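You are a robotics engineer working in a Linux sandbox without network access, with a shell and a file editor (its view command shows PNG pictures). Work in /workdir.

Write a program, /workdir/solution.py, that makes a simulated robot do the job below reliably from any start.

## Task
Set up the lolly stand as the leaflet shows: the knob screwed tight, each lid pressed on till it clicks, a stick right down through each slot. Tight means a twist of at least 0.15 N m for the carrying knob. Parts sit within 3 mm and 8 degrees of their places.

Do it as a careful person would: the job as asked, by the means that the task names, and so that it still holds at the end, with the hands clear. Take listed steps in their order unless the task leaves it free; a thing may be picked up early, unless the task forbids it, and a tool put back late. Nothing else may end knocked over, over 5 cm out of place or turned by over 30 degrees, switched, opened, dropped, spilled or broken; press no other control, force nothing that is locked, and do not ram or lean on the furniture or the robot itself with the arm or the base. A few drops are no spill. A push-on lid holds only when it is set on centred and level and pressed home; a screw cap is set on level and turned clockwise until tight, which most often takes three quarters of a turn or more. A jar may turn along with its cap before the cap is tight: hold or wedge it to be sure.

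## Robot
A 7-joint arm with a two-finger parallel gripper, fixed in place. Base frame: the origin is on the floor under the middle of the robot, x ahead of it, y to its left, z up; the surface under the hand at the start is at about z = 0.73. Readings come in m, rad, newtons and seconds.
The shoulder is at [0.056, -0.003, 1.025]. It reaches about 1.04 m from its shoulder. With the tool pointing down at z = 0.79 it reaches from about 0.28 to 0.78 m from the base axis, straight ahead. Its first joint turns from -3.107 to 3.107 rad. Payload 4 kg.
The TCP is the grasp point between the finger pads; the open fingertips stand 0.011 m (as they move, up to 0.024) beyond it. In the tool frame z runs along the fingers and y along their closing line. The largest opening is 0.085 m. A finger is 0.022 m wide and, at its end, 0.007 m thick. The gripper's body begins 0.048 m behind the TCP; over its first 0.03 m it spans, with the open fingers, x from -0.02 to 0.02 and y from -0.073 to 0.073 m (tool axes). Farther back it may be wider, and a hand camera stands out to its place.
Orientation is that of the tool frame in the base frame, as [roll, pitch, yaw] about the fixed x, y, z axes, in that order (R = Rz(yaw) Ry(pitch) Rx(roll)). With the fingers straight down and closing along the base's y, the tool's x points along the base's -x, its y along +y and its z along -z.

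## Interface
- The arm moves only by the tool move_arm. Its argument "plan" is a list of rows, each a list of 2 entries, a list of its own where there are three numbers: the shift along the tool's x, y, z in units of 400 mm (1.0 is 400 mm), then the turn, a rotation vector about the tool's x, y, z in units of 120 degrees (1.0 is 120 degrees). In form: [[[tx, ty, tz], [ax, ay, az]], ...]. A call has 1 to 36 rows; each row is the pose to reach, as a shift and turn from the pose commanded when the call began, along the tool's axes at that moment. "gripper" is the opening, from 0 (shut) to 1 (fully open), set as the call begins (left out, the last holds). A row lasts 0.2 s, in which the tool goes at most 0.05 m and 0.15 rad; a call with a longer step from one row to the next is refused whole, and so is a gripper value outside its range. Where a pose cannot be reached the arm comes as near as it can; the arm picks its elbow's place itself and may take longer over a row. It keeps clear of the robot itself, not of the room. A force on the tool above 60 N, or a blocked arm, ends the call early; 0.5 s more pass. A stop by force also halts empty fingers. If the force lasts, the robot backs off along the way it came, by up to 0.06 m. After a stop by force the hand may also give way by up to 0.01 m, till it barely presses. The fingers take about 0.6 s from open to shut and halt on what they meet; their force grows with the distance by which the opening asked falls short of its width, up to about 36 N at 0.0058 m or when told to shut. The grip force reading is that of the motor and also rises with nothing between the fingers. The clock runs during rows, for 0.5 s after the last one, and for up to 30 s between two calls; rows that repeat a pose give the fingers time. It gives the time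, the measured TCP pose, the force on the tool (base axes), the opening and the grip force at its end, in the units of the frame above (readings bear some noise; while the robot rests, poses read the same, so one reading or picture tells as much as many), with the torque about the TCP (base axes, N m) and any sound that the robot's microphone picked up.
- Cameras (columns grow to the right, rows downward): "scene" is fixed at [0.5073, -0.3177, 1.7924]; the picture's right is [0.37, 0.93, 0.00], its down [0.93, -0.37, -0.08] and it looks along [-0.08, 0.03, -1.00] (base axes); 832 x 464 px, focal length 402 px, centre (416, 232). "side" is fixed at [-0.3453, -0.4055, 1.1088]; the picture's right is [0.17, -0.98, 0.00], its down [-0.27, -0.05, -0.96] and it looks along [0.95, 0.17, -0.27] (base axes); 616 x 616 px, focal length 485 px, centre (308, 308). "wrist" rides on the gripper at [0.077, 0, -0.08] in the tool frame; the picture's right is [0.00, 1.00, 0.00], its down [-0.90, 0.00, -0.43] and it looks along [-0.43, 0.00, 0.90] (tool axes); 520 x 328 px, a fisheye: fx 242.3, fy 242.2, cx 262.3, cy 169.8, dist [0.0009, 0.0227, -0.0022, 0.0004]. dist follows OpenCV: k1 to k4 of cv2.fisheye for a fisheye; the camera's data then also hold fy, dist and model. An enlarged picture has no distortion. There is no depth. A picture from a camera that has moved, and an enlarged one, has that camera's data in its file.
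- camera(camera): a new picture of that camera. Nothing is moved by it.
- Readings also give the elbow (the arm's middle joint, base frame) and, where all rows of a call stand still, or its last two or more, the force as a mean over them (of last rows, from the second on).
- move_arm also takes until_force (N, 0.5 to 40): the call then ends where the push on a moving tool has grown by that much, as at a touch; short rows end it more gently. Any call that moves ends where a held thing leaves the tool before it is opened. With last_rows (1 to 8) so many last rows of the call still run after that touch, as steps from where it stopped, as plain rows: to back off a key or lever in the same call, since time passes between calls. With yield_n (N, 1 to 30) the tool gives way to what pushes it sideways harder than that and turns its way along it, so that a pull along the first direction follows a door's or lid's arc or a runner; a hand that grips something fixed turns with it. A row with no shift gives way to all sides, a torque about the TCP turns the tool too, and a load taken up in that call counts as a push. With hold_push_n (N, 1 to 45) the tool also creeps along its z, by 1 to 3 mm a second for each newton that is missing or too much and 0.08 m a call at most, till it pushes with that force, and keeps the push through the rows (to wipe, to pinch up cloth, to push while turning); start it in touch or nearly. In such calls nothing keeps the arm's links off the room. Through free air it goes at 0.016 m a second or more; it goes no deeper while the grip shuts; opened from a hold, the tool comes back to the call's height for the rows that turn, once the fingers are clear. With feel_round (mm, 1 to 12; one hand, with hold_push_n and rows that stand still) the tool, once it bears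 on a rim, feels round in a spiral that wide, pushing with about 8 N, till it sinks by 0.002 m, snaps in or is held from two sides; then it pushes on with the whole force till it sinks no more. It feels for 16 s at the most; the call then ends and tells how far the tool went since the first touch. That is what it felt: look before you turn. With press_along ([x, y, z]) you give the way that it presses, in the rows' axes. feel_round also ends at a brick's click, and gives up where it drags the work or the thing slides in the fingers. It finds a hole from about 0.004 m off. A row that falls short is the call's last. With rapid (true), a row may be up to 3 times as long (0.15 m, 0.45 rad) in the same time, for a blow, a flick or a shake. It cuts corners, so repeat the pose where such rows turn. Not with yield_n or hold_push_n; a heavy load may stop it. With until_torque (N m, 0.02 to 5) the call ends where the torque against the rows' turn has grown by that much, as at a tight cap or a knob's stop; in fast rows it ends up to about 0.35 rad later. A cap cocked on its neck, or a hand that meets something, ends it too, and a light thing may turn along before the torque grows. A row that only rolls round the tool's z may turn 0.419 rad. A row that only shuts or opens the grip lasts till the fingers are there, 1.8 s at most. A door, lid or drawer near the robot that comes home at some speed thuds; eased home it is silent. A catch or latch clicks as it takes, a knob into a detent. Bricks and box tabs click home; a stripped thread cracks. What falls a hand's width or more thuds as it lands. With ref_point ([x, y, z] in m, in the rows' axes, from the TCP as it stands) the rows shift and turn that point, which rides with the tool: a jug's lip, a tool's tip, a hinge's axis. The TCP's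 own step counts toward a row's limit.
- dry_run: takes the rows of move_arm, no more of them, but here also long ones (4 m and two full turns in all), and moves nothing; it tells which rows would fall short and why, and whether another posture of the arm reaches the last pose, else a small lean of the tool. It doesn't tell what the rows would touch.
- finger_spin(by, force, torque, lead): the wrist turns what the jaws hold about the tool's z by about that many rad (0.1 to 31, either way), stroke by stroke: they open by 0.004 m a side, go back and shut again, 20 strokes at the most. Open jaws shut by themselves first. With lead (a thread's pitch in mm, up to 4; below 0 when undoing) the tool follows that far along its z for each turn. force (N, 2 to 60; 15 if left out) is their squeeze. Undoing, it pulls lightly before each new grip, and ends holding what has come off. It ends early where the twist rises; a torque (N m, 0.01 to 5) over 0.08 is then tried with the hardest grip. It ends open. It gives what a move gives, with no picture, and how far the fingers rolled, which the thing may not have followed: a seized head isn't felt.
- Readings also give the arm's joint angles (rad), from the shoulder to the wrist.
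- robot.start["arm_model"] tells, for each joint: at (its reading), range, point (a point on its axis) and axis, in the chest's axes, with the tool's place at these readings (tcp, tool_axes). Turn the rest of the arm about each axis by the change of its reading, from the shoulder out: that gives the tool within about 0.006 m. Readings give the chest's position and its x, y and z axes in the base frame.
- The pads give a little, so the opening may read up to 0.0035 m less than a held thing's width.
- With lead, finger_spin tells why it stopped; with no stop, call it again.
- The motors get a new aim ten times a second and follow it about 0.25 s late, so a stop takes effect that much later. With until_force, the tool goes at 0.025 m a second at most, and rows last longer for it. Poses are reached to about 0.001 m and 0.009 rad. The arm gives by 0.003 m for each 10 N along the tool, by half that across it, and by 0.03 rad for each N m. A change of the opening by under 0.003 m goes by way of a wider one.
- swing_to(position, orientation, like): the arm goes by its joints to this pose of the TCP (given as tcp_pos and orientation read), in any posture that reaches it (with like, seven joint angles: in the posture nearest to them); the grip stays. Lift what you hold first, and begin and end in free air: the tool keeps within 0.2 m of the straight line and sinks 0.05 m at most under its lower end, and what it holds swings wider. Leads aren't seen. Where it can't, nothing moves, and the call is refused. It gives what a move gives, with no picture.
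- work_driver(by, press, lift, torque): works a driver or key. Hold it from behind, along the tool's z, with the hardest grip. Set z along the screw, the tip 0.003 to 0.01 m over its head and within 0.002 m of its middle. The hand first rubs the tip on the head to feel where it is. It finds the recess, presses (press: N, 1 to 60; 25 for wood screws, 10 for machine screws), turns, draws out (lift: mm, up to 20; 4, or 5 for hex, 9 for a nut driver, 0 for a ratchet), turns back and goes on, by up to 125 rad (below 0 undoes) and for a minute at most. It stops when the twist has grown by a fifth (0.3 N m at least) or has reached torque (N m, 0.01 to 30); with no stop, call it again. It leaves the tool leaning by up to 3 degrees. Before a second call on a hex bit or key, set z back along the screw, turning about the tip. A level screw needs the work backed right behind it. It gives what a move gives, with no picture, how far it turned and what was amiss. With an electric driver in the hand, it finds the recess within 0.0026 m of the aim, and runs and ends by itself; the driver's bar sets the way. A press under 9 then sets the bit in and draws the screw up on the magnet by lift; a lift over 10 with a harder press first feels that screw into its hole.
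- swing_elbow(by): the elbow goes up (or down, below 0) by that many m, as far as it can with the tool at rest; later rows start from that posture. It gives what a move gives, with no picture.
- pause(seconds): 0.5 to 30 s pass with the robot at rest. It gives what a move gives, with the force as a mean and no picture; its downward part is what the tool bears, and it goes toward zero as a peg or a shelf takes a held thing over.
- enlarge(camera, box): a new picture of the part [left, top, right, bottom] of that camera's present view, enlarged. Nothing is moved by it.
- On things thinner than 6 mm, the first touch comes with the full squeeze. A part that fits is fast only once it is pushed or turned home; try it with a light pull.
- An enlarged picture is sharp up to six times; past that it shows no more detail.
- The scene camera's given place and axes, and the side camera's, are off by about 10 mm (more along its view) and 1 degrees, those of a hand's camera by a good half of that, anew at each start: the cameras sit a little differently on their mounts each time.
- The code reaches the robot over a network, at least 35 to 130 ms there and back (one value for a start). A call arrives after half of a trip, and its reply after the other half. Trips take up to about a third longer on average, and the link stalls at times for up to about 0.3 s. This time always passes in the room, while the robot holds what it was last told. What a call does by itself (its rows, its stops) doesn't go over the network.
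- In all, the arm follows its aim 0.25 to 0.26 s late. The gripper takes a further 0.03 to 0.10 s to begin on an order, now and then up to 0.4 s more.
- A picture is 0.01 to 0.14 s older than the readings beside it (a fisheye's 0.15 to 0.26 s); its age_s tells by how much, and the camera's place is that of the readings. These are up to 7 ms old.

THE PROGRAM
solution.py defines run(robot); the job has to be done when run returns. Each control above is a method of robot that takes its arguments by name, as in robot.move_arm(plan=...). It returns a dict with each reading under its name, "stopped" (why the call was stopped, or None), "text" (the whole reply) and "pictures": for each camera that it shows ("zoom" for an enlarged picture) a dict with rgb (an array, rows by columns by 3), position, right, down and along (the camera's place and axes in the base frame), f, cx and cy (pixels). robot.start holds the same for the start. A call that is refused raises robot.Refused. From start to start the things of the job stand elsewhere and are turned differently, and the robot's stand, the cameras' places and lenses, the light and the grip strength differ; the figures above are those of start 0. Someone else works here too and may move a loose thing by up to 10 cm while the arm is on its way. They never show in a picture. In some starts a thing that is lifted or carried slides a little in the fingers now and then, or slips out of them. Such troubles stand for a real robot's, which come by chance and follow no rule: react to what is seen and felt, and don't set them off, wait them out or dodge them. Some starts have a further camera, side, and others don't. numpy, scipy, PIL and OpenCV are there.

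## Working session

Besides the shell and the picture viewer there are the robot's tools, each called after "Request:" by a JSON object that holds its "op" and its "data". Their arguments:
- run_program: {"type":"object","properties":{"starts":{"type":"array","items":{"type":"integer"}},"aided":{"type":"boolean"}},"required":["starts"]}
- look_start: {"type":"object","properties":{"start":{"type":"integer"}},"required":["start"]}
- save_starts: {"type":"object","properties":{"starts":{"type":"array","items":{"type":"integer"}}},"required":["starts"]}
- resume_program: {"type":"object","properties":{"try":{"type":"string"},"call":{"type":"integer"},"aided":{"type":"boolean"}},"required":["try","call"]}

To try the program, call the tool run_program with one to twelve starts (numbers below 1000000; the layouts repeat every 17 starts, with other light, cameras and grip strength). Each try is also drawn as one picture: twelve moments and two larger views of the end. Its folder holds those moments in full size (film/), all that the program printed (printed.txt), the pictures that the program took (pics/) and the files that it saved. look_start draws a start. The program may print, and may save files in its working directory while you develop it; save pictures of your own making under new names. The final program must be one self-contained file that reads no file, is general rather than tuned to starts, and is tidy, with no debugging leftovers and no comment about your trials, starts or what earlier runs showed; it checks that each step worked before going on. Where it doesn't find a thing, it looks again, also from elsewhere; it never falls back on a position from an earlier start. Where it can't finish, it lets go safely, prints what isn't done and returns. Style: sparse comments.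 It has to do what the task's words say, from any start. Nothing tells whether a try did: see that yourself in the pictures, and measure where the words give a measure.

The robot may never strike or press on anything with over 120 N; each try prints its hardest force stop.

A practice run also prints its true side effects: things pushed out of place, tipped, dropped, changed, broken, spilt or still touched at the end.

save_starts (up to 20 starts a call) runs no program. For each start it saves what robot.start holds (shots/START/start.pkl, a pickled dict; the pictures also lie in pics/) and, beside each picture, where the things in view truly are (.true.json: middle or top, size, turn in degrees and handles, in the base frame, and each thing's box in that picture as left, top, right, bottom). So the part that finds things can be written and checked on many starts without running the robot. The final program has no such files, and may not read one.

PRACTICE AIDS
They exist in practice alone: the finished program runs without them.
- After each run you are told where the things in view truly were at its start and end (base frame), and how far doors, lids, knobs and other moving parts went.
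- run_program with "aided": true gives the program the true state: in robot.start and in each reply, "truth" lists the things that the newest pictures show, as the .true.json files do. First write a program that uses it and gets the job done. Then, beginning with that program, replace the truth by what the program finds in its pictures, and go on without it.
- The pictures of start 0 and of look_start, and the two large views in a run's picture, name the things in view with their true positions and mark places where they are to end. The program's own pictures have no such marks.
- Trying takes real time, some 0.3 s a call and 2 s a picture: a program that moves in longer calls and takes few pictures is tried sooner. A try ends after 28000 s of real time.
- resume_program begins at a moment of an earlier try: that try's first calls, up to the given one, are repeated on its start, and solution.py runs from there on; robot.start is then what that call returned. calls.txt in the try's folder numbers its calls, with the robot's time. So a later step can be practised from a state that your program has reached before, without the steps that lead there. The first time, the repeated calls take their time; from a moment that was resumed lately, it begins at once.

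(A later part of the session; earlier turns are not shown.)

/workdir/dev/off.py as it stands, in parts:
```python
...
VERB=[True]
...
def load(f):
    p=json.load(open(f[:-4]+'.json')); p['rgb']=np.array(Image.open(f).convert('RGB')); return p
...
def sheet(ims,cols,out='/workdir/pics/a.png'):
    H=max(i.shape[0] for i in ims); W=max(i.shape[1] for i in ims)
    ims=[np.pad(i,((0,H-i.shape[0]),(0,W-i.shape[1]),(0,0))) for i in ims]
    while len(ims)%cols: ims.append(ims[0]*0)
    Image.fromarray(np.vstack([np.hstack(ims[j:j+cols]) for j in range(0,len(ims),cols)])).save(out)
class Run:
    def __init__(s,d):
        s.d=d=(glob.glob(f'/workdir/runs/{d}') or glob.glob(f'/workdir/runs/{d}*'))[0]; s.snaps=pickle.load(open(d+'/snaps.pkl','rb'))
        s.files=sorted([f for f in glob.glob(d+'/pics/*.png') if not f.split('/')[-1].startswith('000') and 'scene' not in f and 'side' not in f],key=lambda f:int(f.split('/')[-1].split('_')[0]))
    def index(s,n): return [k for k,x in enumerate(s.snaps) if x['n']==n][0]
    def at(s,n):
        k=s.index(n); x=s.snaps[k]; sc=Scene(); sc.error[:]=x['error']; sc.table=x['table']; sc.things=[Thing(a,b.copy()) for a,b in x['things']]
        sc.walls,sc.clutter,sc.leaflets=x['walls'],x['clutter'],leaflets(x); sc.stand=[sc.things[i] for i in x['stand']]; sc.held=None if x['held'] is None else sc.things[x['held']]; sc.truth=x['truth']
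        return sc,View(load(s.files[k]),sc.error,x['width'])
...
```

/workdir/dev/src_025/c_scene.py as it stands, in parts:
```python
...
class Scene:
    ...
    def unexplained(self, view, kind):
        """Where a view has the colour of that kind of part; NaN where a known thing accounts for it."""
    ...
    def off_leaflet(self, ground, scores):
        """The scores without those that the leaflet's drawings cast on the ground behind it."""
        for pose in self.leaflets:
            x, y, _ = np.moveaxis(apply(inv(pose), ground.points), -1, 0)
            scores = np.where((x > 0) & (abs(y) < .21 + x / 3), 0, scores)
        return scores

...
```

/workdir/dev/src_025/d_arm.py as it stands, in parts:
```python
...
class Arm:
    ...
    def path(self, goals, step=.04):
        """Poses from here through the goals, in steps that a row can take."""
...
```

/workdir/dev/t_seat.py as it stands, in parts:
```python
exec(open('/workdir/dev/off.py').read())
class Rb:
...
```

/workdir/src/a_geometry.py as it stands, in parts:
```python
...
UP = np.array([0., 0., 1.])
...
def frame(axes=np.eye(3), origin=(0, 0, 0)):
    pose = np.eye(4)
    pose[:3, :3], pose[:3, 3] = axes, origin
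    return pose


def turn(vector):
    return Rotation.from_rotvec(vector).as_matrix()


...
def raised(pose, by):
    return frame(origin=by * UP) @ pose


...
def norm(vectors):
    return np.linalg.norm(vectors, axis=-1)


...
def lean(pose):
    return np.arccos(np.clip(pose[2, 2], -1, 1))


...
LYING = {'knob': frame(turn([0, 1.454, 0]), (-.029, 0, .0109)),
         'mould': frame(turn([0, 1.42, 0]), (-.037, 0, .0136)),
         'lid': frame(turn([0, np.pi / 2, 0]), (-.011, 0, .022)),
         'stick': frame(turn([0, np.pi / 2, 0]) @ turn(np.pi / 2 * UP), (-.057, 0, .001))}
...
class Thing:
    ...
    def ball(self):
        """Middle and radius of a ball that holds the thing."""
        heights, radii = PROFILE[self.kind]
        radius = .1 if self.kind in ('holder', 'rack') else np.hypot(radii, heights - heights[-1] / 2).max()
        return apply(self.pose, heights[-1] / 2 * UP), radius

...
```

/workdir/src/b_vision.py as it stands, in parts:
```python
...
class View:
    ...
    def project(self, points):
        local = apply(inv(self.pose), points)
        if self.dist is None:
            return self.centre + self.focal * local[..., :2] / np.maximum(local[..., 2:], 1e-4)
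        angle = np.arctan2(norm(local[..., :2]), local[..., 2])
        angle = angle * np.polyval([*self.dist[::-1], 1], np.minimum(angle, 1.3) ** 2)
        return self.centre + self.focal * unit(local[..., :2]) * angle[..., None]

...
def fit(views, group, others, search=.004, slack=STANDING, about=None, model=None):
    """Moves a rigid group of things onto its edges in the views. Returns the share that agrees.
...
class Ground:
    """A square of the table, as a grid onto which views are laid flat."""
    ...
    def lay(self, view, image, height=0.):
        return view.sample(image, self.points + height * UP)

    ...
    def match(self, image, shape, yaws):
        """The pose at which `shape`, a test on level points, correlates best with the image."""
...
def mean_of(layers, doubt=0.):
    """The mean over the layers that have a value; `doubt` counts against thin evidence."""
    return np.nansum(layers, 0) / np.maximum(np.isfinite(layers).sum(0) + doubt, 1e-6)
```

Request:
{"op": "run_program", "data": {"starts": [34,36,37,38,40,41,43,45], "aided": true}}

```text
start 34: the program ran to its end; ended at 1091 s after 495 calls; force stops 0; side effects: none; picture: runs/026_start34/film.png
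truly, at the start (base frame, m): lolly stand base middle [0.598, -0.36, 0.777], turned -137.0 degrees; ring holder middle [0.831, -0.265, 0.741], turned -105.0 degrees; lolly mould middle [0.415, -0.345, 0.767], turned -107.0 degrees; lolly stick middle [0.521, -0.53, 0.795], turned -35.0 degrees; lolly mould middle [0.223, -0.395, 0.767], turned 147.0 degrees; lolly stick middle [0.502, -0.557, 0.795], turned -35.0 degrees; lolly mould middle [0.273, -0.314, 0.767], turned -64.0 degrees; lolly stick middle [0.483, -0.585, 0.795], turned -35.0 degrees; lolly mould middle [0.459, -0.445, 0.767], turned 38.0 degrees; lolly stick middle [0.466, -0.609, 0.795], turned -35.0 degrees; lolly mould middle [0.307, -0.416, 0.767], turned 17.0 degrees; lolly stick middle [0.446, -0.637, 0.795], turned -35.0 degrees; lolly mould middle [0.339, -0.562, 0.767], turned -49.0 degrees; lolly stick middle [0.429, -0.662, 0.795], turned -35.0 degrees; carrying knob middle [0.524, -0.162, 0.759], turned -2.0 degrees; mould lid middle [0.655, -0.131, 0.741], turned 100.0 degrees
truly, at the end (base frame, m): lolly stand base middle [0.599, -0.359, 0.777], turned -138.0 degrees; ring holder middle [0.6, -0.358, 0.798], turned -138.0 degrees; lolly mould middle [0.658, -0.377, 0.776], turned -77.0 degrees; lolly stick middle [0.549, -0.447, 0.735], turned -33.0 degrees; lolly mould middle [0.644, -0.317, 0.776], turned -138.0 degrees; lolly stick middle [0.554, -0.4, 0.799], turned -17.0 degrees; lolly mould middle [0.554, -0.399, 0.776], turned -106.0 degrees; lolly stick middle [0.538, -0.34, 0.799], turned -17.0 degrees; lolly mould middle [0.585, -0.297, 0.776], turned 9.0 degrees; lolly stick middle [0.657, -0.377, 0.799], turned -16.0 degrees; lolly mould middle [0.613, -0.418,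 0.776], turned 28.0 degrees; lolly stick middle [0.585, -0.298, 0.799], turned -18.0 degrees; lolly mould middle [0.539, -0.339, 0.776], turned -17.0 degrees; lolly stick middle [0.644, -0.317, 0.799], turned -17.0 degrees; carrying knob middle [0.599, -0.359, 0.838], turned -25.0 degrees; mould lid middle [0.585, -0.297, 0.814], turned -18.0 degrees
Stopped: there is no room to take a stick to its place.
Not fitted: 1 x stick.

start 36: the program ran to its end; ended at 898 s after 407 calls; force stops 0; side effects: none; picture: runs/026_start36/film.png
truly, at the start (base frame, m): lolly stand base middle [0.637, -0.01, 0.777], turned 176.0 degrees; ring holder middle [0.732, 0.24, 0.741], turned -54.0 degrees; lolly mould middle [0.548, -0.149, 0.767], turned 12.0 degrees; lolly stick middle [0.742, -0.148, 0.795], turned -5.0 degrees; lolly mould middle [0.422, -0.09, 0.767], turned 128.0 degrees; lolly stick middle [0.739, -0.18, 0.795], turned -5.0 degrees; lolly mould middle [0.643, -0.171, 0.767], turned -29.0 degrees; lolly stick middle [0.735, -0.214, 0.795], turned -5.0 degrees; lolly mould middle [0.429, -0.349, 0.767], turned -96.0 degrees; lolly stick middle [0.733, -0.243, 0.795], turned -5.0 degrees; lolly mould middle [0.54, -0.215, 0.767], turned -94.0 degrees; lolly stick middle [0.729, -0.278, 0.795], turned -5.0 degrees; lolly mould middle [0.441, -0.274, 0.767], turned 169.0 degrees; lolly stick middle [0.727, -0.307, 0.795], turned -5.0 degrees; carrying knob middle [0.441, 0.054, 0.759], turned -140.0 degrees; mould lid middle [0.498, 0.294, 0.741], turned 3.0 degrees
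truly, at the end (base frame, m): lolly stand base middle [0.637, -0.011, 0.777], turned 176.0 degrees; ring holder middle [0.637, -0.01, 0.798], turned -64.0 degrees; lolly mould middle [0.699, -0.015, 0.776], turned 68.0 degrees; lolly stick middle [0.728, -0.098, 0.751], turned 20.0 degrees; lolly mould middle [0.671, 0.041, 0.776], turned 152.0 degrees; lolly stick middle [0.663, -0.067, 0.799], turned -4.0 degrees; lolly mould middle [0.575, -0.006, 0.776], turned -16.0 degrees; lolly stick middle [0.609, 0.045, 0.799], turned -2.0 degrees; lolly mould middle [0.609, 0.045, 0.776], turned 67.0 degrees; lolly stick middle [0.698, -0.016, 0.799], turned -3.0 degrees; lolly mould middle [0.602, -0.062, 0.776], turned -17.0 degrees; lolly stick middle [0.575, -0.007, 0.799], turned -1.0 degrees; lolly mould middle [0.664, -0.067, 0.776], turned 163.0 degrees; lolly stick middle [0.602, -0.063, 0.799], turned -6.0 degrees; carrying knob middle [0.637, -0.011, 0.838], turned -166.0 degrees; mould lid middle [0.664, -0.067, 0.814], turned -4.0 degrees
Stopped: there is no room to take a stick to its place.
Not fitted: 1 x stick.

start 37: the program ran to its end; ended at 971 s after 504 calls; force stops 0; side effects: none; picture: runs/026_start37/film.png
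truly, at the start (base frame, m): lolly stand base middle [0.671, 0.107, 0.777], turned -87.0 degrees; ring holder middle [0.735, 0.348, 0.741], turned -60.0 degrees; lolly mould middle [0.486, 0.137, 0.767], turned -85.0 degrees; lolly stick middle [0.725, -0.061, 0.795], turned -1.0 degrees; lolly mould middle [0.839, -0.227, 0.767], turned -14.0 degrees; lolly stick middle [0.724, -0.093, 0.795], turned -1.0 degrees; lolly mould middle [0.398, -0.125, 0.767], turned 34.0 degrees; lolly stick middle [0.724, -0.127, 0.795], turned -1.0 degrees; lolly mould middle [0.529, -0.055, 0.767], turned 119.0 degrees; lolly stick middle [0.724, -0.157, 0.795], turned -1.0 degrees; lolly mould middle [0.54, 0.025, 0.767], turned -154.0 degrees; lolly stick middle [0.723, -0.191, 0.795], turned -1.0 degrees; lolly mould middle [0.584, -0.153, 0.767], turned -94.0 degrees; lolly stick middle [0.723, -0.221, 0.795], turned -1.0 degrees; carrying knob middle [0.418, 0.095, 0.759], turned -21.0 degrees; mould lid middle [0.487, 0.442, 0.741], turned -176.0 degrees
truly, at the end (base frame, m): lolly stand base middle [0.671, 0.106, 0.777], turned -88.0 degrees; ring holder middle [0.67, 0.107, 0.798], turned -88.0 degrees; lolly mould middle [0.726, 0.079, 0.776], turned -98.0 degrees; lolly stick middle [0.725, -0.062, 0.795], turned -1.0 degrees; lolly mould middle [0.616, 0.137, 0.776], turned 26.0 degrees; lolly stick middle [0.724, -0.094, 0.795], turned -1.0 degrees; lolly mould middle [0.619, 0.074, 0.776], turned 96.0 degrees; lolly stick middle [0.724, -0.126, 0.795], turned -1.0 degrees; lolly mould middle [0.722, 0.14, 0.776], turned 159.0 degrees; lolly stick middle [0.723, -0.158, 0.795], turned -1.0 degrees; lolly mould middle [0.669, 0.17, 0.776], turned -121.0 degrees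; lolly stick middle [0.723, -0.19, 0.795], turned -1.0 degrees; lolly mould middle [0.673, 0.046, 0.776], turned -119.0 degrees; lolly stick middle [0.599, 0.01, 0.735], turned -2.0 degrees; carrying knob middle [0.671, 0.106, 0.838], turned -40.0 degrees; mould lid middle [0.616, 0.137, 0.814], turned -147.0 degrees
Stopped: the fingers have not closed well on the stick.
Not fitted: 6 x stick.

start 38: the program ran to its end; ended at 915 s after 413 calls; force stops 0; side effects: none; picture: runs/026_start38/film.png
truly, at the start (base frame, m): lolly stand base middle [0.639, 0.005, 0.777], turned -109.0 degrees; ring holder middle [0.725, 0.258, 0.741], turned -60.0 degrees; lolly mould middle [0.587, -0.176, 0.767], turned 35.0 degrees; lolly stick middle [0.725, -0.139, 0.795], turned 0.0 degrees; lolly mould middle [0.422, -0.062, 0.767], turned -58.0 degrees; lolly stick middle [0.725, -0.171, 0.795], turned 0.0 degrees; lolly mould middle [0.451, -0.198, 0.767], turned 101.0 degrees; lolly stick middle [0.725, -0.205, 0.795], turned 0.0 degrees; lolly mould middle [0.525, -0.286, 0.767], turned -149.0 degrees; lolly stick middle [0.725, -0.235, 0.795], turned 0.0 degrees; lolly mould middle [0.875, -0.272, 0.767], turned 43.0 degrees; lolly stick middle [0.725, -0.269, 0.795], turned 0.0 degrees; lolly mould middle [0.608, -0.313, 0.767], turned 14.0 degrees; lolly stick middle [0.725, -0.299, 0.795], turned 0.0 degrees; carrying knob middle [0.472, 0.073, 0.759], turned -114.0 degrees; mould lid middle [0.443, 0.314, 0.741], turned 113.0 degrees
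truly, at the end (base frame, m): lolly stand base middle [0.639, 0.005, 0.777], turned -109.0 degrees; ring holder middle [0.639, 0.006, 0.798], turned -109.0 degrees; lolly mould middle [0.599, 0.053, 0.776], turned -2.0 degrees; lolly stick middle [0.657, 0.063, 0.799], turned 11.0 degrees; lolly mould middle [0.579, -0.006, 0.776], turned -53.0 degrees; lolly stick middle [0.617, -0.052, 0.799], turned 10.0 degrees; lolly mould middle [0.68, -0.04, 0.776], turned 81.0 degrees; lolly stick middle [0.711, -0.19, 0.765], turned -73.0 degrees; lolly mould middle [0.658, 0.064, 0.776], turned -49.0 degrees; lolly stick middle [0.579, -0.006, 0.799], turned 11.0 degrees; lolly mould middle [0.618, -0.052, 0.776], turned 52.0 degrees; lolly stick middle [0.698, 0.017, 0.799], turned 11.0 degrees; lolly mould middle [0.699, 0.017, 0.776], turned 47.0 degrees; lolly stick middle [0.6, 0.053, 0.799], turned 11.0 degrees; carrying knob middle [0.639, 0.005, 0.838], turned -133.0 degrees; mould lid middle [0.579, -0.006, 0.814], turned -170.0 degrees
Stopped: there is no room to take a stick to its place.
Not fitted: 1 x stick.

start 40: the program ran to its end; ended at 1051 s after 481 calls; force stops 0; side effects: none; picture: runs/026_start40/film.png
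truly, at the start (base frame, m): lolly stand base middle [0.628, 0.327, 0.777], turned -3.0 degrees; ring holder middle [0.731, 0.553, 0.741], turned -60.0 degrees; lolly mould middle [0.364, 0.24, 0.767], turned 130.0 degrees; lolly stick middle [0.751, 0.18, 0.795], turned -9.0 degrees; lolly mould middle [0.628, -0.026, 0.767], turned 92.0 degrees; lolly stick middle [0.747, 0.148, 0.795], turned -9.0 degrees; lolly mould middle [0.55, 0.114, 0.767], turned -121.0 degrees; lolly stick middle [0.741, 0.114, 0.795], turned -9.0 degrees; lolly mould middle [0.442, 0.294, 0.767], turned 36.0 degrees; lolly stick middle [0.737, 0.085, 0.795], turned -9.0 degrees; lolly mould middle [0.805, -0.074, 0.767], turned 87.0 degrees; lolly stick middle [0.732, 0.051, 0.795], turned -9.0 degrees; lolly mould middle [0.648, 0.144, 0.767], turned -57.0 degrees; lolly stick middle [0.728, 0.022, 0.795], turned -9.0 degrees; carrying knob middle [0.372, 0.348, 0.759], turned -175.0 degrees; mould lid middle [0.344, 0.57, 0.741], turned -22.0 degrees
truly, at the end (base frame, m): lolly stand base middle [0.627, 0.326, 0.777], turned -3.0 degrees; ring holder middle [0.626, 0.325, 0.798], turned -123.0 degrees; lolly mould middle [0.565, 0.329, 0.776], turned 82.0 degrees; lolly stick middle [0.593, 0.272, 0.799], turned 57.0 degrees; lolly mould middle [0.599, 0.38, 0.776], turned -130.0 degrees; lolly stick middle [0.79, 0.192, 0.731], turned 2.0 degrees; lolly mould middle [0.689, 0.322, 0.776], turned -109.0 degrees; lolly stick middle [0.564, 0.329, 0.799], turned 57.0 degrees; lolly mould middle [0.659, 0.378, 0.776], turned 57.0 degrees; lolly stick middle [0.655, 0.27, 0.799], turned 57.0 degrees; lolly mould middle [0.592, 0.273, 0.776], turned 134.0 degrees; lolly stick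 middle [0.659, 0.377, 0.799], turned 58.0 degrees; lolly mould middle [0.655, 0.27, 0.776], turned -93.0 degrees; lolly stick middle [0.599, 0.381, 0.799], turned 58.0 degrees; carrying knob middle [0.627, 0.326, 0.838], turned -169.0 degrees; mould lid middle [0.659, 0.378, 0.814], turned -122.0 degrees
Stopped: there is no room to take a stick to its place.
Not fitted: 1 x stick.

start 41: the program ran to its end; ended at 891 s after 395 calls; force stops 0; side effects: none; picture: runs/026_start41/film.png
truly, at the start (base frame, m): lolly stand base middle [0.682, 0.216, 0.777], turned -96.0 degrees; ring holder middle [0.73, 0.448, 0.741], turned -59.0 degrees; lolly mould middle [0.556, 0.093, 0.767], turned 172.0 degrees; lolly stick middle [0.725, 0.061, 0.795], turned 0.0 degrees; lolly mould middle [0.651, 0.03, 0.767], turned 115.0 degrees; lolly stick middle [0.725, 0.029, 0.795], turned 0.0 degrees; lolly mould middle [0.453, 0.129, 0.767], turned 177.0 degrees; lolly stick middle [0.725, -0.005, 0.795], turned 0.0 degrees; lolly mould middle [0.421, 0.259, 0.767], turned 118.0 degrees; lolly stick middle [0.725, -0.035, 0.795], turned 0.0 degrees; lolly mould middle [0.548, -0.09, 0.767], turned -75.0 degrees; lolly stick middle [0.725, -0.069, 0.795], turned 0.0 degrees; lolly mould middle [0.632, -0.081, 0.767], turned -119.0 degrees; lolly stick middle [0.725, -0.099, 0.795], turned 0.0 degrees; carrying knob middle [0.497, 0.25, 0.759], turned -175.0 degrees; mould lid middle [0.378, 0.509, 0.741], turned -31.0 degrees
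truly, at the end (base frame, m): lolly stand base middle [0.68, 0.216, 0.777], turned -96.0 degrees; ring holder middle [0.68, 0.216, 0.798], turned -96.0 degrees; lolly mould middle [0.737, 0.24, 0.776], turned -173.0 degrees; lolly stick middle [0.688, 0.277, 0.799], turned 24.0 degrees; lolly mould middle [0.623, 0.19, 0.776], turned 130.0 degrees; lolly stick middle [0.623, 0.19, 0.799], turned 22.0 degrees; lolly mould middle [0.673, 0.153, 0.776], turned 111.0 degrees; lolly stick middle [0.715, 0.105, 0.752], turned 160.0 degrees; lolly mould middle [0.688, 0.277, 0.776], turned 134.0 degrees; lolly stick middle [0.631, 0.252, 0.799], turned 23.0 degrees; lolly mould middle [0.73, 0.178, 0.776], turned -67.0 degrees; lolly stick middle [0.737, 0.239, 0.799], turned 23.0 degrees; lolly mould middle [0.631, 0.252, 0.776], turned -148.0 degrees; lolly stick middle [0.673, 0.153, 0.799], turned 23.0 degrees; carrying knob middle [0.68, 0.216, 0.838], turned 165.0 degrees; mould lid middle [0.688, 0.277, 0.814], turned 24.0 degrees
Stopped: there is no room to take a stick to its place.
Not fitted: 1 x stick.

start 43: the program ran to its end; ended at 863 s after 401 calls; force stops 0; side effects: none; picture: runs/026_start43/film.png
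truly, at the start (base frame, m): lolly stand base middle [0.613, 0.173, 0.777], turned -85.0 degrees; ring holder middle [0.729, 0.394, 0.741], turned -59.0 degrees; lolly mould middle [0.569, 0.012, 0.767], turned 44.0 degrees; lolly stick middle [0.661, 0.054, 0.795], turned 3.0 degrees; lolly mould middle [0.419, -0.066, 0.767], turned -133.0 degrees; lolly stick middle [0.663, 0.022, 0.795], turned 3.0 degrees; lolly mould middle [0.821, -0.168, 0.767], turned -59.0 degrees; lolly stick middle [0.665, -0.012, 0.795], turned 3.0 degrees; lolly mould middle [0.741, 0.154, 0.767], turned -78.0 degrees; lolly stick middle [0.666, -0.041, 0.795], turned 3.0 degrees; lolly mould middle [0.436, 0.097, 0.767], turned 115.0 degrees; lolly stick middle [0.668, -0.076, 0.795], turned 3.0 degrees; lolly mould middle [0.611, -0.18, 0.767], turned 12.0 degrees; lolly stick middle [0.67, -0.105, 0.795], turned 3.0 degrees; carrying knob middle [0.512, 0.326, 0.759], turned -93.0 degrees; mould lid middle [0.279, 0.409, 0.741], turned 83.0 degrees
truly, at the end (base frame, m): lolly stand base middle [0.612, 0.175, 0.777], turned -86.0 degrees; ring holder middle [0.612, 0.174, 0.798], turned -86.0 degrees; lolly mould middle [0.607, 0.235, 0.776], turned 139.0 degrees; lolly stick middle [0.56, 0.139, 0.799], turned 32.0 degrees; lolly mould middle [0.667, 0.146, 0.776], turned -160.0 degrees; lolly stick middle [0.556, 0.2, 0.799], turned 34.0 degrees; lolly mould middle [0.556, 0.2, 0.776], turned -41.0 degrees; lolly stick middle [0.616, 0.112, 0.799], turned 33.0 degrees; lolly mould middle [0.663, 0.208, 0.776], turned -74.0 degrees; lolly stick middle [0.607, 0.235, 0.799], turned 34.0 degrees; lolly mould middle [0.617, 0.112, 0.776], turned -165.0 degrees; lolly stick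 middle [0.667, 0.146, 0.799], turned 34.0 degrees; lolly mould middle [0.561, 0.138, 0.776], turned 68.0 degrees; lolly stick middle [0.588, 0.025, 0.731], turned -153.0 degrees; carrying knob middle [0.612, 0.175, 0.838], turned -126.0 degrees; mould lid middle [0.561, 0.138, 0.814], turned 33.0 degrees
Stopped: there is no room to take a stick to its place.
Not fitted: 1 x stick.

start 45: the program ran to its end; ended at 863 s after 405 calls; force stops 0; side effects: none; picture: runs/026_start45/film.png
truly, at the start (base frame, m): lolly stand base middle [0.607, 0.034, 0.777], turned 0.0 degrees; ring holder middle [0.741, 0.303, 0.741], turned -62.0 degrees; lolly mould middle [0.736, 0.113, 0.767], turned 96.0 degrees; lolly stick middle [0.736, -0.023, 0.795], turned -1.0 degrees; lolly mould middle [0.609, -0.265, 0.767], turned 136.0 degrees; lolly stick middle [0.736, -0.055, 0.795], turned -1.0 degrees; lolly mould middle [0.468, 0.035, 0.767], turned -68.0 degrees; lolly stick middle [0.735, -0.089, 0.795], turned -1.0 degrees; lolly mould middle [0.425, 0.152, 0.767], turned -127.0 degrees; lolly stick middle [0.734, -0.119, 0.795], turned -1.0 degrees; lolly mould middle [0.612, -0.104, 0.767], turned 170.0 degrees; lolly stick middle [0.733, -0.153, 0.795], turned -1.0 degrees; lolly mould middle [0.478, -0.052, 0.767], turned -69.0 degrees; lolly stick middle [0.732, -0.183, 0.795], turned -1.0 degrees; carrying knob middle [0.402, 0.067, 0.759], turned 149.0 degrees; mould lid middle [0.5, 0.375, 0.741], turned -90.0 degrees
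truly, at the end (base frame, m): lolly stand base middle [0.607, 0.034, 0.777], turned 1.0 degrees; ring holder middle [0.606, 0.034, 0.798], turned -59.0 degrees; lolly mould middle [0.543, 0.034, 0.776], turned 89.0 degrees; lolly stick middle [0.668, 0.035, 0.799], turned 2.0 degrees; lolly mould middle [0.637, 0.089, 0.776], turned -140.0 degrees; lolly stick middle [0.543, 0.033, 0.799], turned 0.0 degrees; lolly mould middle [0.669, 0.035, 0.776], turned -63.0 degrees; lolly stick middle [0.575, 0.088, 0.799], turned 2.0 degrees; lolly mould middle [0.576, -0.019, 0.776], turned -90.0 degrees; lolly stick middle [0.636, 0.089, 0.799], turned 2.0 degrees; lolly mould middle [0.639, -0.019, 0.776], turned 125.0 degrees; lolly stick middle [0.577, -0.018, 0.799], turned 0.0 degrees; lolly mould middle [0.576, 0.088, 0.776], turned -119.0 degrees; lolly stick middle [0.69, -0.08, 0.731], turned 10.0 degrees; carrying knob middle [0.607, 0.034, 0.838], turned 119.0 degrees; mould lid middle [0.669, 0.035, 0.814], turned 1.0 degrees
Stopped: there is no room to take a stick to its place.
Not fitted: 1 x stick.
```

```bash
cd /workdir && ls runs | cut -c1-3 | uniq -c | tr '\n' ' '; echo; for d in runs/01[5-9]* runs/02[0-5]*; do [ -f $d/debug.txt ] || continue; grep -q 'TEST DROP' $d/debug.txt && continue; awk -v d=${d#runs/} '/ grip (stick|lid|mould|knob|holder)/{k=$4} /DROPPED/{ $1=$1; print d, k, $0}' $d/debug.txt | grep -v holder | sed -E 's/DROPPED \[[^]]*\]//' | cut -c1-130; done
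```

```text
      1 002       1 003       1 004       1 005       1 006       1 007       1 008      12 009       2 010       2 011       1 012       1 013      12 014      12 015       6 016       4 017       2 018       2 019       5 020       4 021       4 022      12 023       8 024      12 025       8 026 
015_start51 stick 324 759.9 
015_start51 stick 378 853.5 
015_start53 mould 103 369.8 
015_start55 stick 388 877.0 
023_start64 stick 348 791.5  [([0.727, 0.0, 0.795], 3)]
023_start66 mould 132 419.3  []
023_start66 lid 273 672.5  []
025_start73 lid 216 587.7  []
025_start73 stick 327 787.2  [([0.717, -0.267, 0.795], 3)]
025_start73 stick 337 801.3  [([0.625, -0.067, 0.737], 84)]
025_start73 stick 377 863.9  [([0.625, -0.072, 0.736], 85)]
025_start77 lid 282 690.3  []
025_start77 stick 319 751.8  [([0.662, 0.023, 0.795], 2)]
025_start79 stick 364 845.0  [([0.737, -0.058, 0.795], 3)]
```

```bash
cd /workdir && for s in 34 36 37 38 40 41 43 45; do echo == $s; awk '/TEST DROP/{f=1} f' runs/026_start$s/debug.txt | grep -E 'DROPPED|fallen|^ *[0-9]+ +[0-9.]+ +stick|SETBACK|under|gripped 0.00[3-9]|gripped 0.01' | sed -E 's/ +/ /g' | cut -c1-120 | head -9; done; grep -h ' wood ' runs/026*/debug.txt | awk '{print $4,$5}' | sort | uniq -c
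```

```text
== 34
478 1068.2 DROPPED [ 0.5181 -0.5319 0.7393] [([0.549, -0.447, 0.735], 86)]
478 1068.2 SETBACK the stick has slipped out
486 1078.5 SETBACK the stick is not where it was
494 1088.4 fallen stick 0.8448
494 1088.4 stick [ 0.5499 -0.4475 0.7323] [0.99 0.99]
== 36
390 874.3 DROPPED [ 0.7405 -0.1499 0.7387] [([0.728, -0.098, 0.751], 110)]
390 874.3 SETBACK the stick has slipped out
398 884.6 SETBACK the stick is not where it was
406 895.2 fallen stick 0.7167
406 895.2 stick [ 0.7311 -0.1017 0.7317] [0.33 0.33]
== 37
314 733.3 DROPPED [ 0.7217 -0.2222 0.7389] [([0.596, 0.015, 0.735], 90)]
314 733.3 SETBACK the stick has slipped out
322 745.2 SETBACK the stick is not where it was
330 755.7 fallen stick 0.4854
330 755.7 stick [ 0.7074 -0.3592 0.7319] [0.18 0.18]
330 755.7 fallen stick 0.4301
332 758.5 fallen stick 0.4718
332 758.5 stick [ 0.7057 -0.3586 0.7319] [0.29 0.29]
332 758.5 fallen stick 0.4719
== 38
346 803.0 DROPPED [ 0.725 -0.2035 0.7392] [([0.712, -0.189, 0.765], 90)]
346 803.0 SETBACK the stick has slipped out
354 813.3 SETBACK the stick is not where it was
362 823.9 fallen stick 0.4171
364 826.4 fallen stick 0.538
364 826.4 stick [ 0.6437 -0.1997 0.7322] [0.07 0.07]
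364 826.4 fallen stick 0.3755
366 829.2 fallen stick 0.5287
366 829.2 stick [ 0.6468 -0.2098 0.7322] [0.09 0.09]
== 40
396 904.0 DROPPED [0.7467 0.1467 0.7391] [([0.79, 0.192, 0.731], 90)]
396 904.0 SETBACK the stick has slipped out
404 915.0 SETBACK the stick is not where it was
412 925.7 fallen stick 0.9112
412 925.7 stick [0.7902 0.1921 0.7321] [0.85 0.85]
== 41
295 718.6 DROPPED [ 0.7252 -0.0028 0.7392] [([0.716, 0.103, 0.753], 113)]
295 718.6 SETBACK the stick has slipped out
303 730.0 SETBACK the stick is not where it was
311 740.8 fallen stick 0.7441
311 740.8 stick [0.7244 0.1242 0.7322] [0.34 0.34]
== 43
350 778.5 DROPPED [ 0.6702 -0.1071 0.7383] [([0.588, 0.025, 0.731], 90)]
350 778.5 SETBACK the stick has slipped out
358 789.5 SETBACK the stick is not where it was
366 800.1 fallen stick 0.8374
366 800.1 stick [0.5885 0.0248 0.7313] [1. 1.]
== 45
305 705.4 DROPPED [ 0.7313 -0.1842 0.7387] [([0.69, -0.08, 0.731], 90)]
305 705.4 SETBACK the stick has slipped out
379 821.1 SETBACK the stick is not where it was
387 831.4 fallen stick 0.9288
387 831.4 stick [ 0.6902 -0.0793 0.7317] [0.95 0.95]
     35 0.088 1.0
```

```bash
cd /workdir && cat > dev/v26.py <<'E'
exec(open('dev/off.py').read())
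ims=[]
for s,n in ((34,494),(36,406),(37,330),(38,362),(40,412),(41,311),(43,366),(45,387)):
    r=Run(f'026_start{s}'); sc,v=r.at(n)
    t=[t for t in sc.truth if 'stick' in t['name'] and 'rack' not in t['name'] and t['tilt']>20]
    best=None
    for k in (n-4,n-2,n):
        sc,v=r.at(k)
        if t:
            px=v.project(np.array(t[0]['centre']))
            d=norm(px-v.centre)
            if best is None or d<best[0]: best=(d,v,px)
    _,v,px=best if best else (0,v,v.centre)
    u,w=np.clip(px,[100,100],[420,228]).astype(int)
    ims.append(cv2.resize(v.raw[w-100:w+100,u-100:u+100],(400,400),interpolation=cv2.INTER_CUBIC))
sheet(ims,4)
E
python dev/v26.py
```

```text
(no output)
```

View /workdir/pics/a.png

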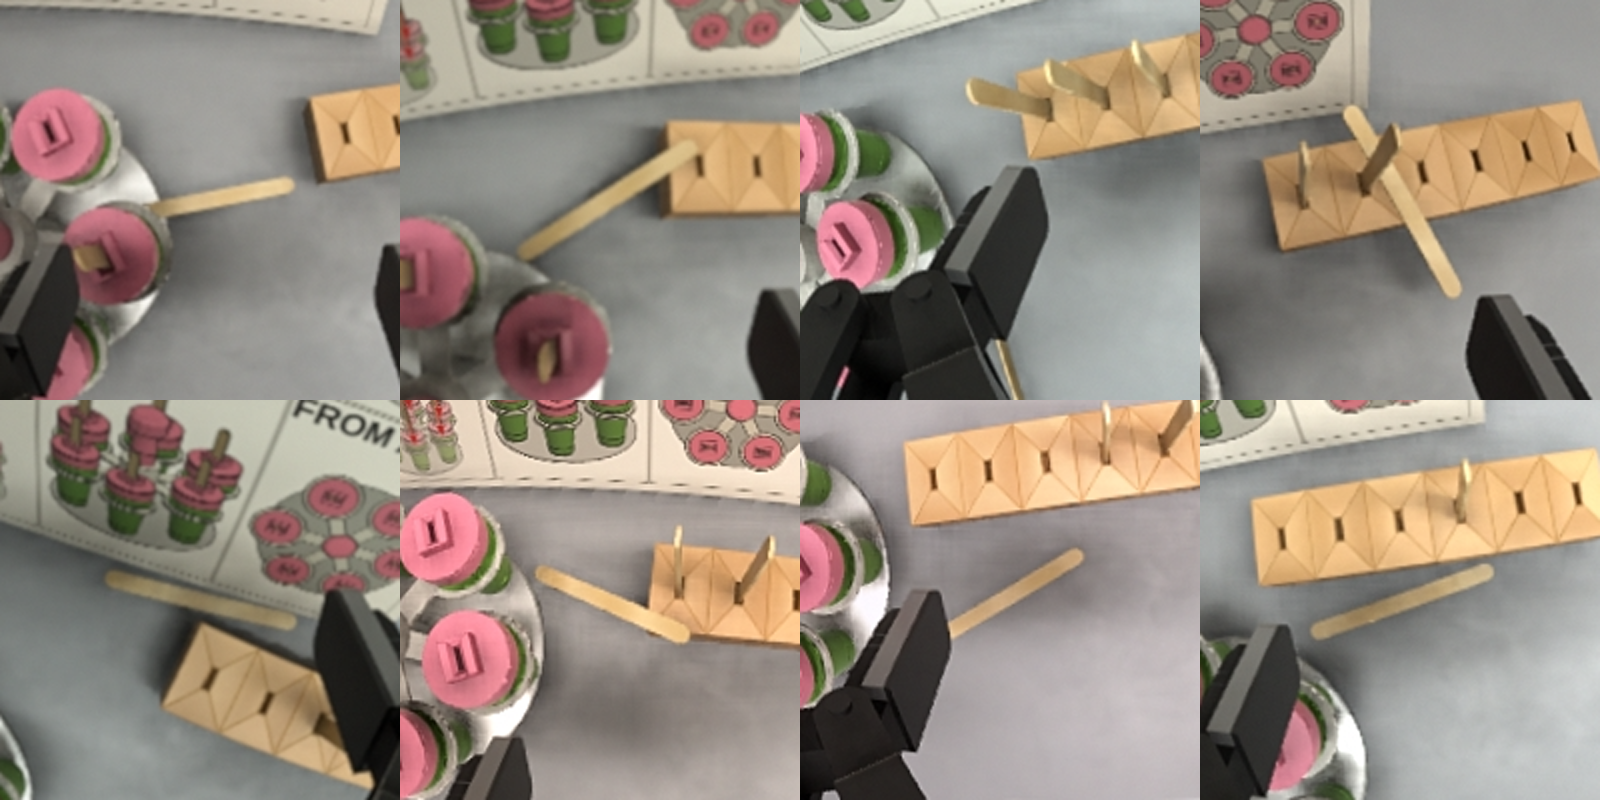

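```bash
cd /workdir && cat > dev/fs_cases.py <<'E'
exec(open('/workdir/dev/off.py').read())
import os
cases=[]
for d in sorted(glob.glob('/workdir/runs/0[2-9]*')):
    if not os.path.exists(d+'/snaps.pkl'): continue
    name=d.split('/')[-1]; L=open(d+'/debug.txt').read().splitlines()
    ns=sorted({int(l.split()[0]) for l in L if ' fallen stick' in l or ' stray' in l})
    if not ns: continue
    r=Run(name); seen=[]
    for n in ns:
        k=r.index(n); ks=[x['n'] for x in r.snaps[k-3:k+1] if n-x['n']<=7]
        T=[t for j in ks for t in r.snaps[r.index(j)]['truth'] if 'stick' in t['name'] and 'rack' not in t['name'] and 8<t['tilt']<172]
        if not T: continue
        t=T[-1]
        if any(norm(np.subtract(t['centre'],c))<.005 for c in seen): continue
        seen.append(t['centre']); cases.append((name,ks,t)); print(name,ks,t['centre'],t['tilt'],t['yaw'])
pickle.dump(cases,open('/workdir/dev/fs_cases.pkl','wb'))
E
python dev/fs_cases.py; python - <<'E'
import pickle
print(pickle.load(open('/workdir/dev/fs_cases.pkl','rb'))[-1][2])
E
```

```text
020_start37 [393, 395, 397] [0.69, -0.107, 0.731] 90 -1.0
020_start40 [449, 451, 453] [0.64, 0.217, 0.731] 90 100.0
020_start40 [493, 495, 497] [0.786, 0.211, 0.731] 90 4.0
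020_start42 [440, 442, 444] [0.65, -0.081, 0.731] 90 -7.0
020_start42 [470, 472, 474] [0.648, -0.075, 0.731] 90 -7.0
020_start42 [502, 504, 506] [0.564, -0.083, 0.731] 90 -133.0
020_start42 [518, 522, 524] [0.586, -0.104, 0.731] 90 -134.0
020_start42 [536, 540, 542] [0.598, -0.106, 0.731] 90 -128.0
020_start42 [554, 556, 558] [0.603, -0.112, 0.731] 90 -127.0
020_start42 [576, 578, 580] [0.54, -0.068, 0.731] 90 159.0
020_start42 [592, 594, 596] [0.533, 0.038, 0.731] 90 -155.0
020_start42 [618, 620, 622] [0.525, 0.04, 0.731] 90 -149.0
020_start42 [633, 635, 637] [0.535, 0.047, 0.731] 90 -149.0
024_start36 [359, 361, 363] [0.676, -0.198, 0.751] 69 77.0
024_start38 [343, 345, 347] [0.67, -0.145, 0.731] 90 -3.0
024_start38 [358, 360, 362] [0.665, -0.145, 0.731] 90 -2.0
024_start38 [404, 406, 408] [0.655, -0.144, 0.731] 90 176.0
024_start39 [338, 340, 342] [0.665, -0.126, 0.731] 90 119.0
024_start41 [308, 310, 312] [0.714, 0.094, 0.758] 113 -1.0
024_start43 [349, 351, 353] [0.615, 0.072, 0.731] 90 -54.0
024_start43 [370, 372, 374] [0.497, 0.049, 0.731] 90 -85.0
024_start44 [392, 394, 396] [0.804, -0.254, 0.735] 90 -6.0
024_start45 [361, 363, 365] [0.679, -0.09, 0.731] 90 25.0
024_start45 [466, 468, 470] [0.673, -0.092, 0.731] 90 25.0
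024_start45 [482, 484, 486] [0.664, -0.097, 0.735] 90 -65.0
025_start73 [349, 351, 353] [0.625, -0.067, 0.737] 84 173.0
026_start34 [490, 492, 494] [0.549, -0.447, 0.735] 86 -33.0
026_start36 [402, 404, 406] [0.728, -0.098, 0.751] 110 20.0
026_start37 [326, 328, 330] [0.596, 0.015, 0.735] 90 -1.0
026_start38 [358, 360, 362] [0.712, -0.189, 0.765] 90 -74.0
026_start40 [408, 410, 412] [0.79, 0.192, 0.731] 90 2.0
026_start41 [307, 309, 311] [0.716, 0.103, 0.753] 113 162.0
026_start43 [362, 364, 366] [0.588, 0.025, 0.731] 90 -153.0
026_start45 [383, 385, 387] [0.69, -0.08, 0.731] 90 10.0
{'name': 'lolly stick', 'centre': [0.69, -0.08, 0.731], 'size': [0.01, 0.002, 0.114], 'yaw': 10.0, 'tilt': 90, 'foot_top_z': [0.73, 0.732]}
```

```bash
cd /workdir && cat > dev/fs.py <<'E'
exec(open('/workdir/dev/off.py').read())
from scipy.ndimage import label
VERB[0]=False
ANY_WAY = np.array([.02, .02, .01, .2, .2, .1])
def stray(self, views, centre, half):
    ground, heights = Ground(centre, self.table, half), np.arange(.001, .1, .004)
    masks = [self.unexplained(view, 'stick') for view in views]
    wood = np.array([self.off_leaflet(ground, mean_of([ground.lay(view, mask, height) for view, mask in zip(views, masks)], .3)) for height in heights])
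    best, level_ = wood.max(0), wood.argmax(0)
    out=[]
    labels, count = label(cv2.dilate((best > .75).astype(np.uint8), np.ones((3, 3))))
    for k in np.argsort(-np.bincount(labels.ravel())[1:])[:3] + 1:
        which = (wood > .75) & (labels == k)
        h, i, j = np.nonzero(which)
        points = ground.points[i, j] + heights[h, None] * UP
        middle = points.mean(0)
        axis = np.linalg.svd(points - middle, full_matrices=False)[2][0]
        out.append((len(points), middle, axis, np.ptp(points @ axis)))
    return out
def templ(self, views, centre, half):
    ground, shape = Ground(centre, self.table, half), Thing('stick', LYING['stick'])
    masks = [self.unexplained(view, 'stick') for view in views]
    cut = Thing('stick', raised(shape.pose, -.001)); res=[]
    for h in np.arange(.001, .06, .008):
        image = self.off_leaflet(ground, mean_of([ground.lay(view, mask, h) for view, mask in zip(views, masks)], .3))
        score, pose = ground.match(image ** 2, cut.contains, np.radians(np.arange(0, 180, 6)))
        res.append((score, raised(pose, h - .001)))
    score, pose = max(res, key=lambda r: r[0])
    trials=[]
    for pitch in np.arange(-.6, .61, .1):
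        t = Thing('stick', pose @ frame(turn([0, pitch, 0])) @ shape.pose)
        share=[fit(views, [t], self.things, s, ANY_WAY) for s in (.01, .005)][-1]
        trials.append((share, t))
    flat = Thing('stick', raised(res[0][1], 0) @ shape.pose)
    fs=[fit(views, [flat], self.things, s) for s in (.01, .005)][-1]
    share,t=max(trials,key=lambda r:r[0])
    return score,res[0][0],pose[2,3]-self.table,share,t,fs,flat
if __name__=='__main__':
  for name,ks,t in pickle.load(open('/workdir/dev/fs_cases.pkl','rb')):
    if name=='020_start42' and ks[0]>450: continue
    r=Run(name); sc,_=r.at(ks[-1]); views=[r.at(k)[1] for k in ks]
    c=np.array(t['centre']); t0=time.time()
    o=stray(sc,views,c+[.05,.05,0],.3)
    s=' | '.join(f"{n} {np.round((m-c)*1e3).astype(int)} p{np.degrees(np.arcsin(abs(a[2]))):.0f} L{L*1e3:.0f}" for n,m,a,L in o[:1])
    score,s0,h,share,th,fs,flat=templ(sc,views,c+[.05,.05,0],.3)
    print(name[1:3],name[9:],f"z{(c[2]-.73)*1e3:.0f} p{abs(t['tilt']-90)} VOX {s} TEM {score:.2f}({s0:.2f}) h{h*1e3:.0f} sh{share:.2f} {np.round((th.ball()[0]-c)*1e3).astype(int)} p{abs(np.degrees(lean(th.pose))-90):.0f} r{np.degrees(np.arcsin(abs(th.pose[2,0]))):.0f} FLAT {fs:.2f} {np.round((flat.ball()[0]-c)*1e3).astype(int)}")
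E
time python dev/fs.py
```

```text
20 37 z1 p0 VOX 9733 [  -6 -219   42] p78 L110 TEM 0.92(0.91) h16 sh0.99 [1 1 1] p0 r3 FLAT 0.99 [1 1 0]
20 40 z1 p0 VOX 2091 [-1  0 35] p73 L114 TEM 0.87(0.87) h0 sh1.00 [-1  0 -1] p1 r3 FLAT 0.99 [0 0 0]
20 40 z1 p0 VOX 968 [-10  -8  29] p53 L137 TEM 0.93(0.93) h0 sh0.96 [ 0  0 -1] p0 r10 FLAT 0.82 [0 0 0]
20 42 z1 p0 VOX 12101 [  34 -204   40] p61 L129 TEM 0.93(0.93) h0 sh1.00 [0 0 0] p0 r1 FLAT 1.00 [0 0 0]
24 36 z21 p21 VOX 10344 [   8 -213   25] p55 L137 TEM 0.80(0.76) h16 sh0.91 [ 0 -1  0] p22 r4 FLAT 0.43 [-16   0 -21]
24 38 z1 p0 VOX 2424 [ 3 -6 34] p38 L134 TEM 0.87(0.87) h0 sh1.00 [1 0 0] p1 r8 FLAT 0.94 [1 0 1]
24 38 z1 p0 VOX 1546 [-107 -231   28] p63 L98 TEM 0.93(0.92) h8 sh1.00 [0 0 0] p1 r11 FLAT 0.98 [0 0 1]
24 38 z1 p0 VOX 1501 [ -96 -230   27] p58 L94 TEM 0.92(0.92) h0 sh0.99 [0 0 1] p1 r11 FLAT 0.97 [0 0 1]
24 39 z1 p0 VOX 160 [  4 194  44] p29 L184 TEM 0.94(0.94) h0 sh0.99 [-1  1 -1] p2 r5 FLAT 0.97 [0 1 1]
24 41 z28 p23 VOX 878 [-2  8  8] p53 L137 TEM 0.65(0.64) h8 sh0.92 [0 0 2] p23 r10 FLAT 0.55 [  6  -1 -26]
24 43 z1 p0 VOX 1288 [ 0 -9 27] p45 L130 TEM 0.93(0.93) h0 sh0.98 [1 0 0] p1 r11 FLAT 0.96 [ 0  0 -1]
24 43 z1 p0 VOX 1134 [  67 -222   67] p33 L121 TEM 0.68(0.68) h0 sh1.00 [ 0  0 -1] p0 r2 FLAT 1.00 [ 0  0 -1]
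24 44 z5 p0 VOX 14877 [-120 -169   40] p31 L205 TEM 0.73(0.69) h16 sh0.47 [-4  1 10] p3 r51 FLAT 0.32 [ 3  2 -3]
24 45 z1 p0 VOX 1082 [ 2 -5 25] p33 L136 TEM 0.94(0.93) h8 sh0.95 [0 1 1] p1 r1 FLAT 0.92 [0 1 1]
24 45 z1 p0 VOX 2411 [-108 -213   44] p43 L148 TEM 0.94(0.94) h0 sh0.98 [0 1 1] p0 r12 FLAT 0.98 [0 1 1]
24 45 z5 p0 VOX 2406 [-101 -212   37] p42 L149 TEM 0.62(0.62) h0 sh0.72 [1 1 2] p0 r68 FLAT 0.30 [-1  1 -3]
25 73 z7 p6 VOX 1612 [  5 -41  36] p65 L121 TEM 0.68(0.68) h0 sh0.69 [ -2 -27   0] p21 r6 FLAT 0.58 [ -5 -40  -5]
26 34 z5 p4 VOX 1464 [-8 -6 21] p15 L100 TEM 0.86(0.86) h0 sh0.98 [0 0 1] p3 r0 FLAT 0.99 [ 1  0 -3]
26 36 z21 p20 VOX 1095 [-7 -2 16] p52 L131 TEM 0.77(0.70) h16 sh0.86 [ 0 -1  1] p20 r12 FLAT 0.36 [  3  -4 -19]
26 37 z5 p0 VOX 83 [ 88 188  32] p35 L170 TEM 0.26(0.25) h8 sh0.08 [ 96 230   7] p24 r0 FLAT 0.04 [113 240  -3]
26 38 z35 p0 VOX 2767 [-162 -201    7] p19 L203 TEM 0.63(0.42) h40 sh0.69 [1 0 2] p1 r11 FLAT 0.23 [ -9  -4 -33]
26 40 z1 p0 VOX 915 [-8 -7 28] p45 L137 TEM 0.91(0.91) h0 sh0.85 [0 0 2] p1 r17 FLAT 0.85 [0 0 1]
26 41 z23 p23 VOX 1254 [-1 -9 15] p45 L158 TEM 0.75(0.75) h0 sh0.97 [ 1 -1  2] p23 r16 FLAT 0.34 [  8  21 -21]
26 43 z1 p0 VOX 904 [ 4 -9 22] p49 L108 TEM 0.84(0.84) h0 sh1.00 [1 0 0] p1 r4 FLAT 1.00 [0 0 0]
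26 45 z1 p0 VOX 1470 [  1 -11  29] p45 L138 TEM 0.93(0.93) h0 sh0.95 [0 1 1] p0 r9 FLAT 0.95 [0 1 1]
real	2m57.573s
user	1m55.140s
sys	0m0.684s
```

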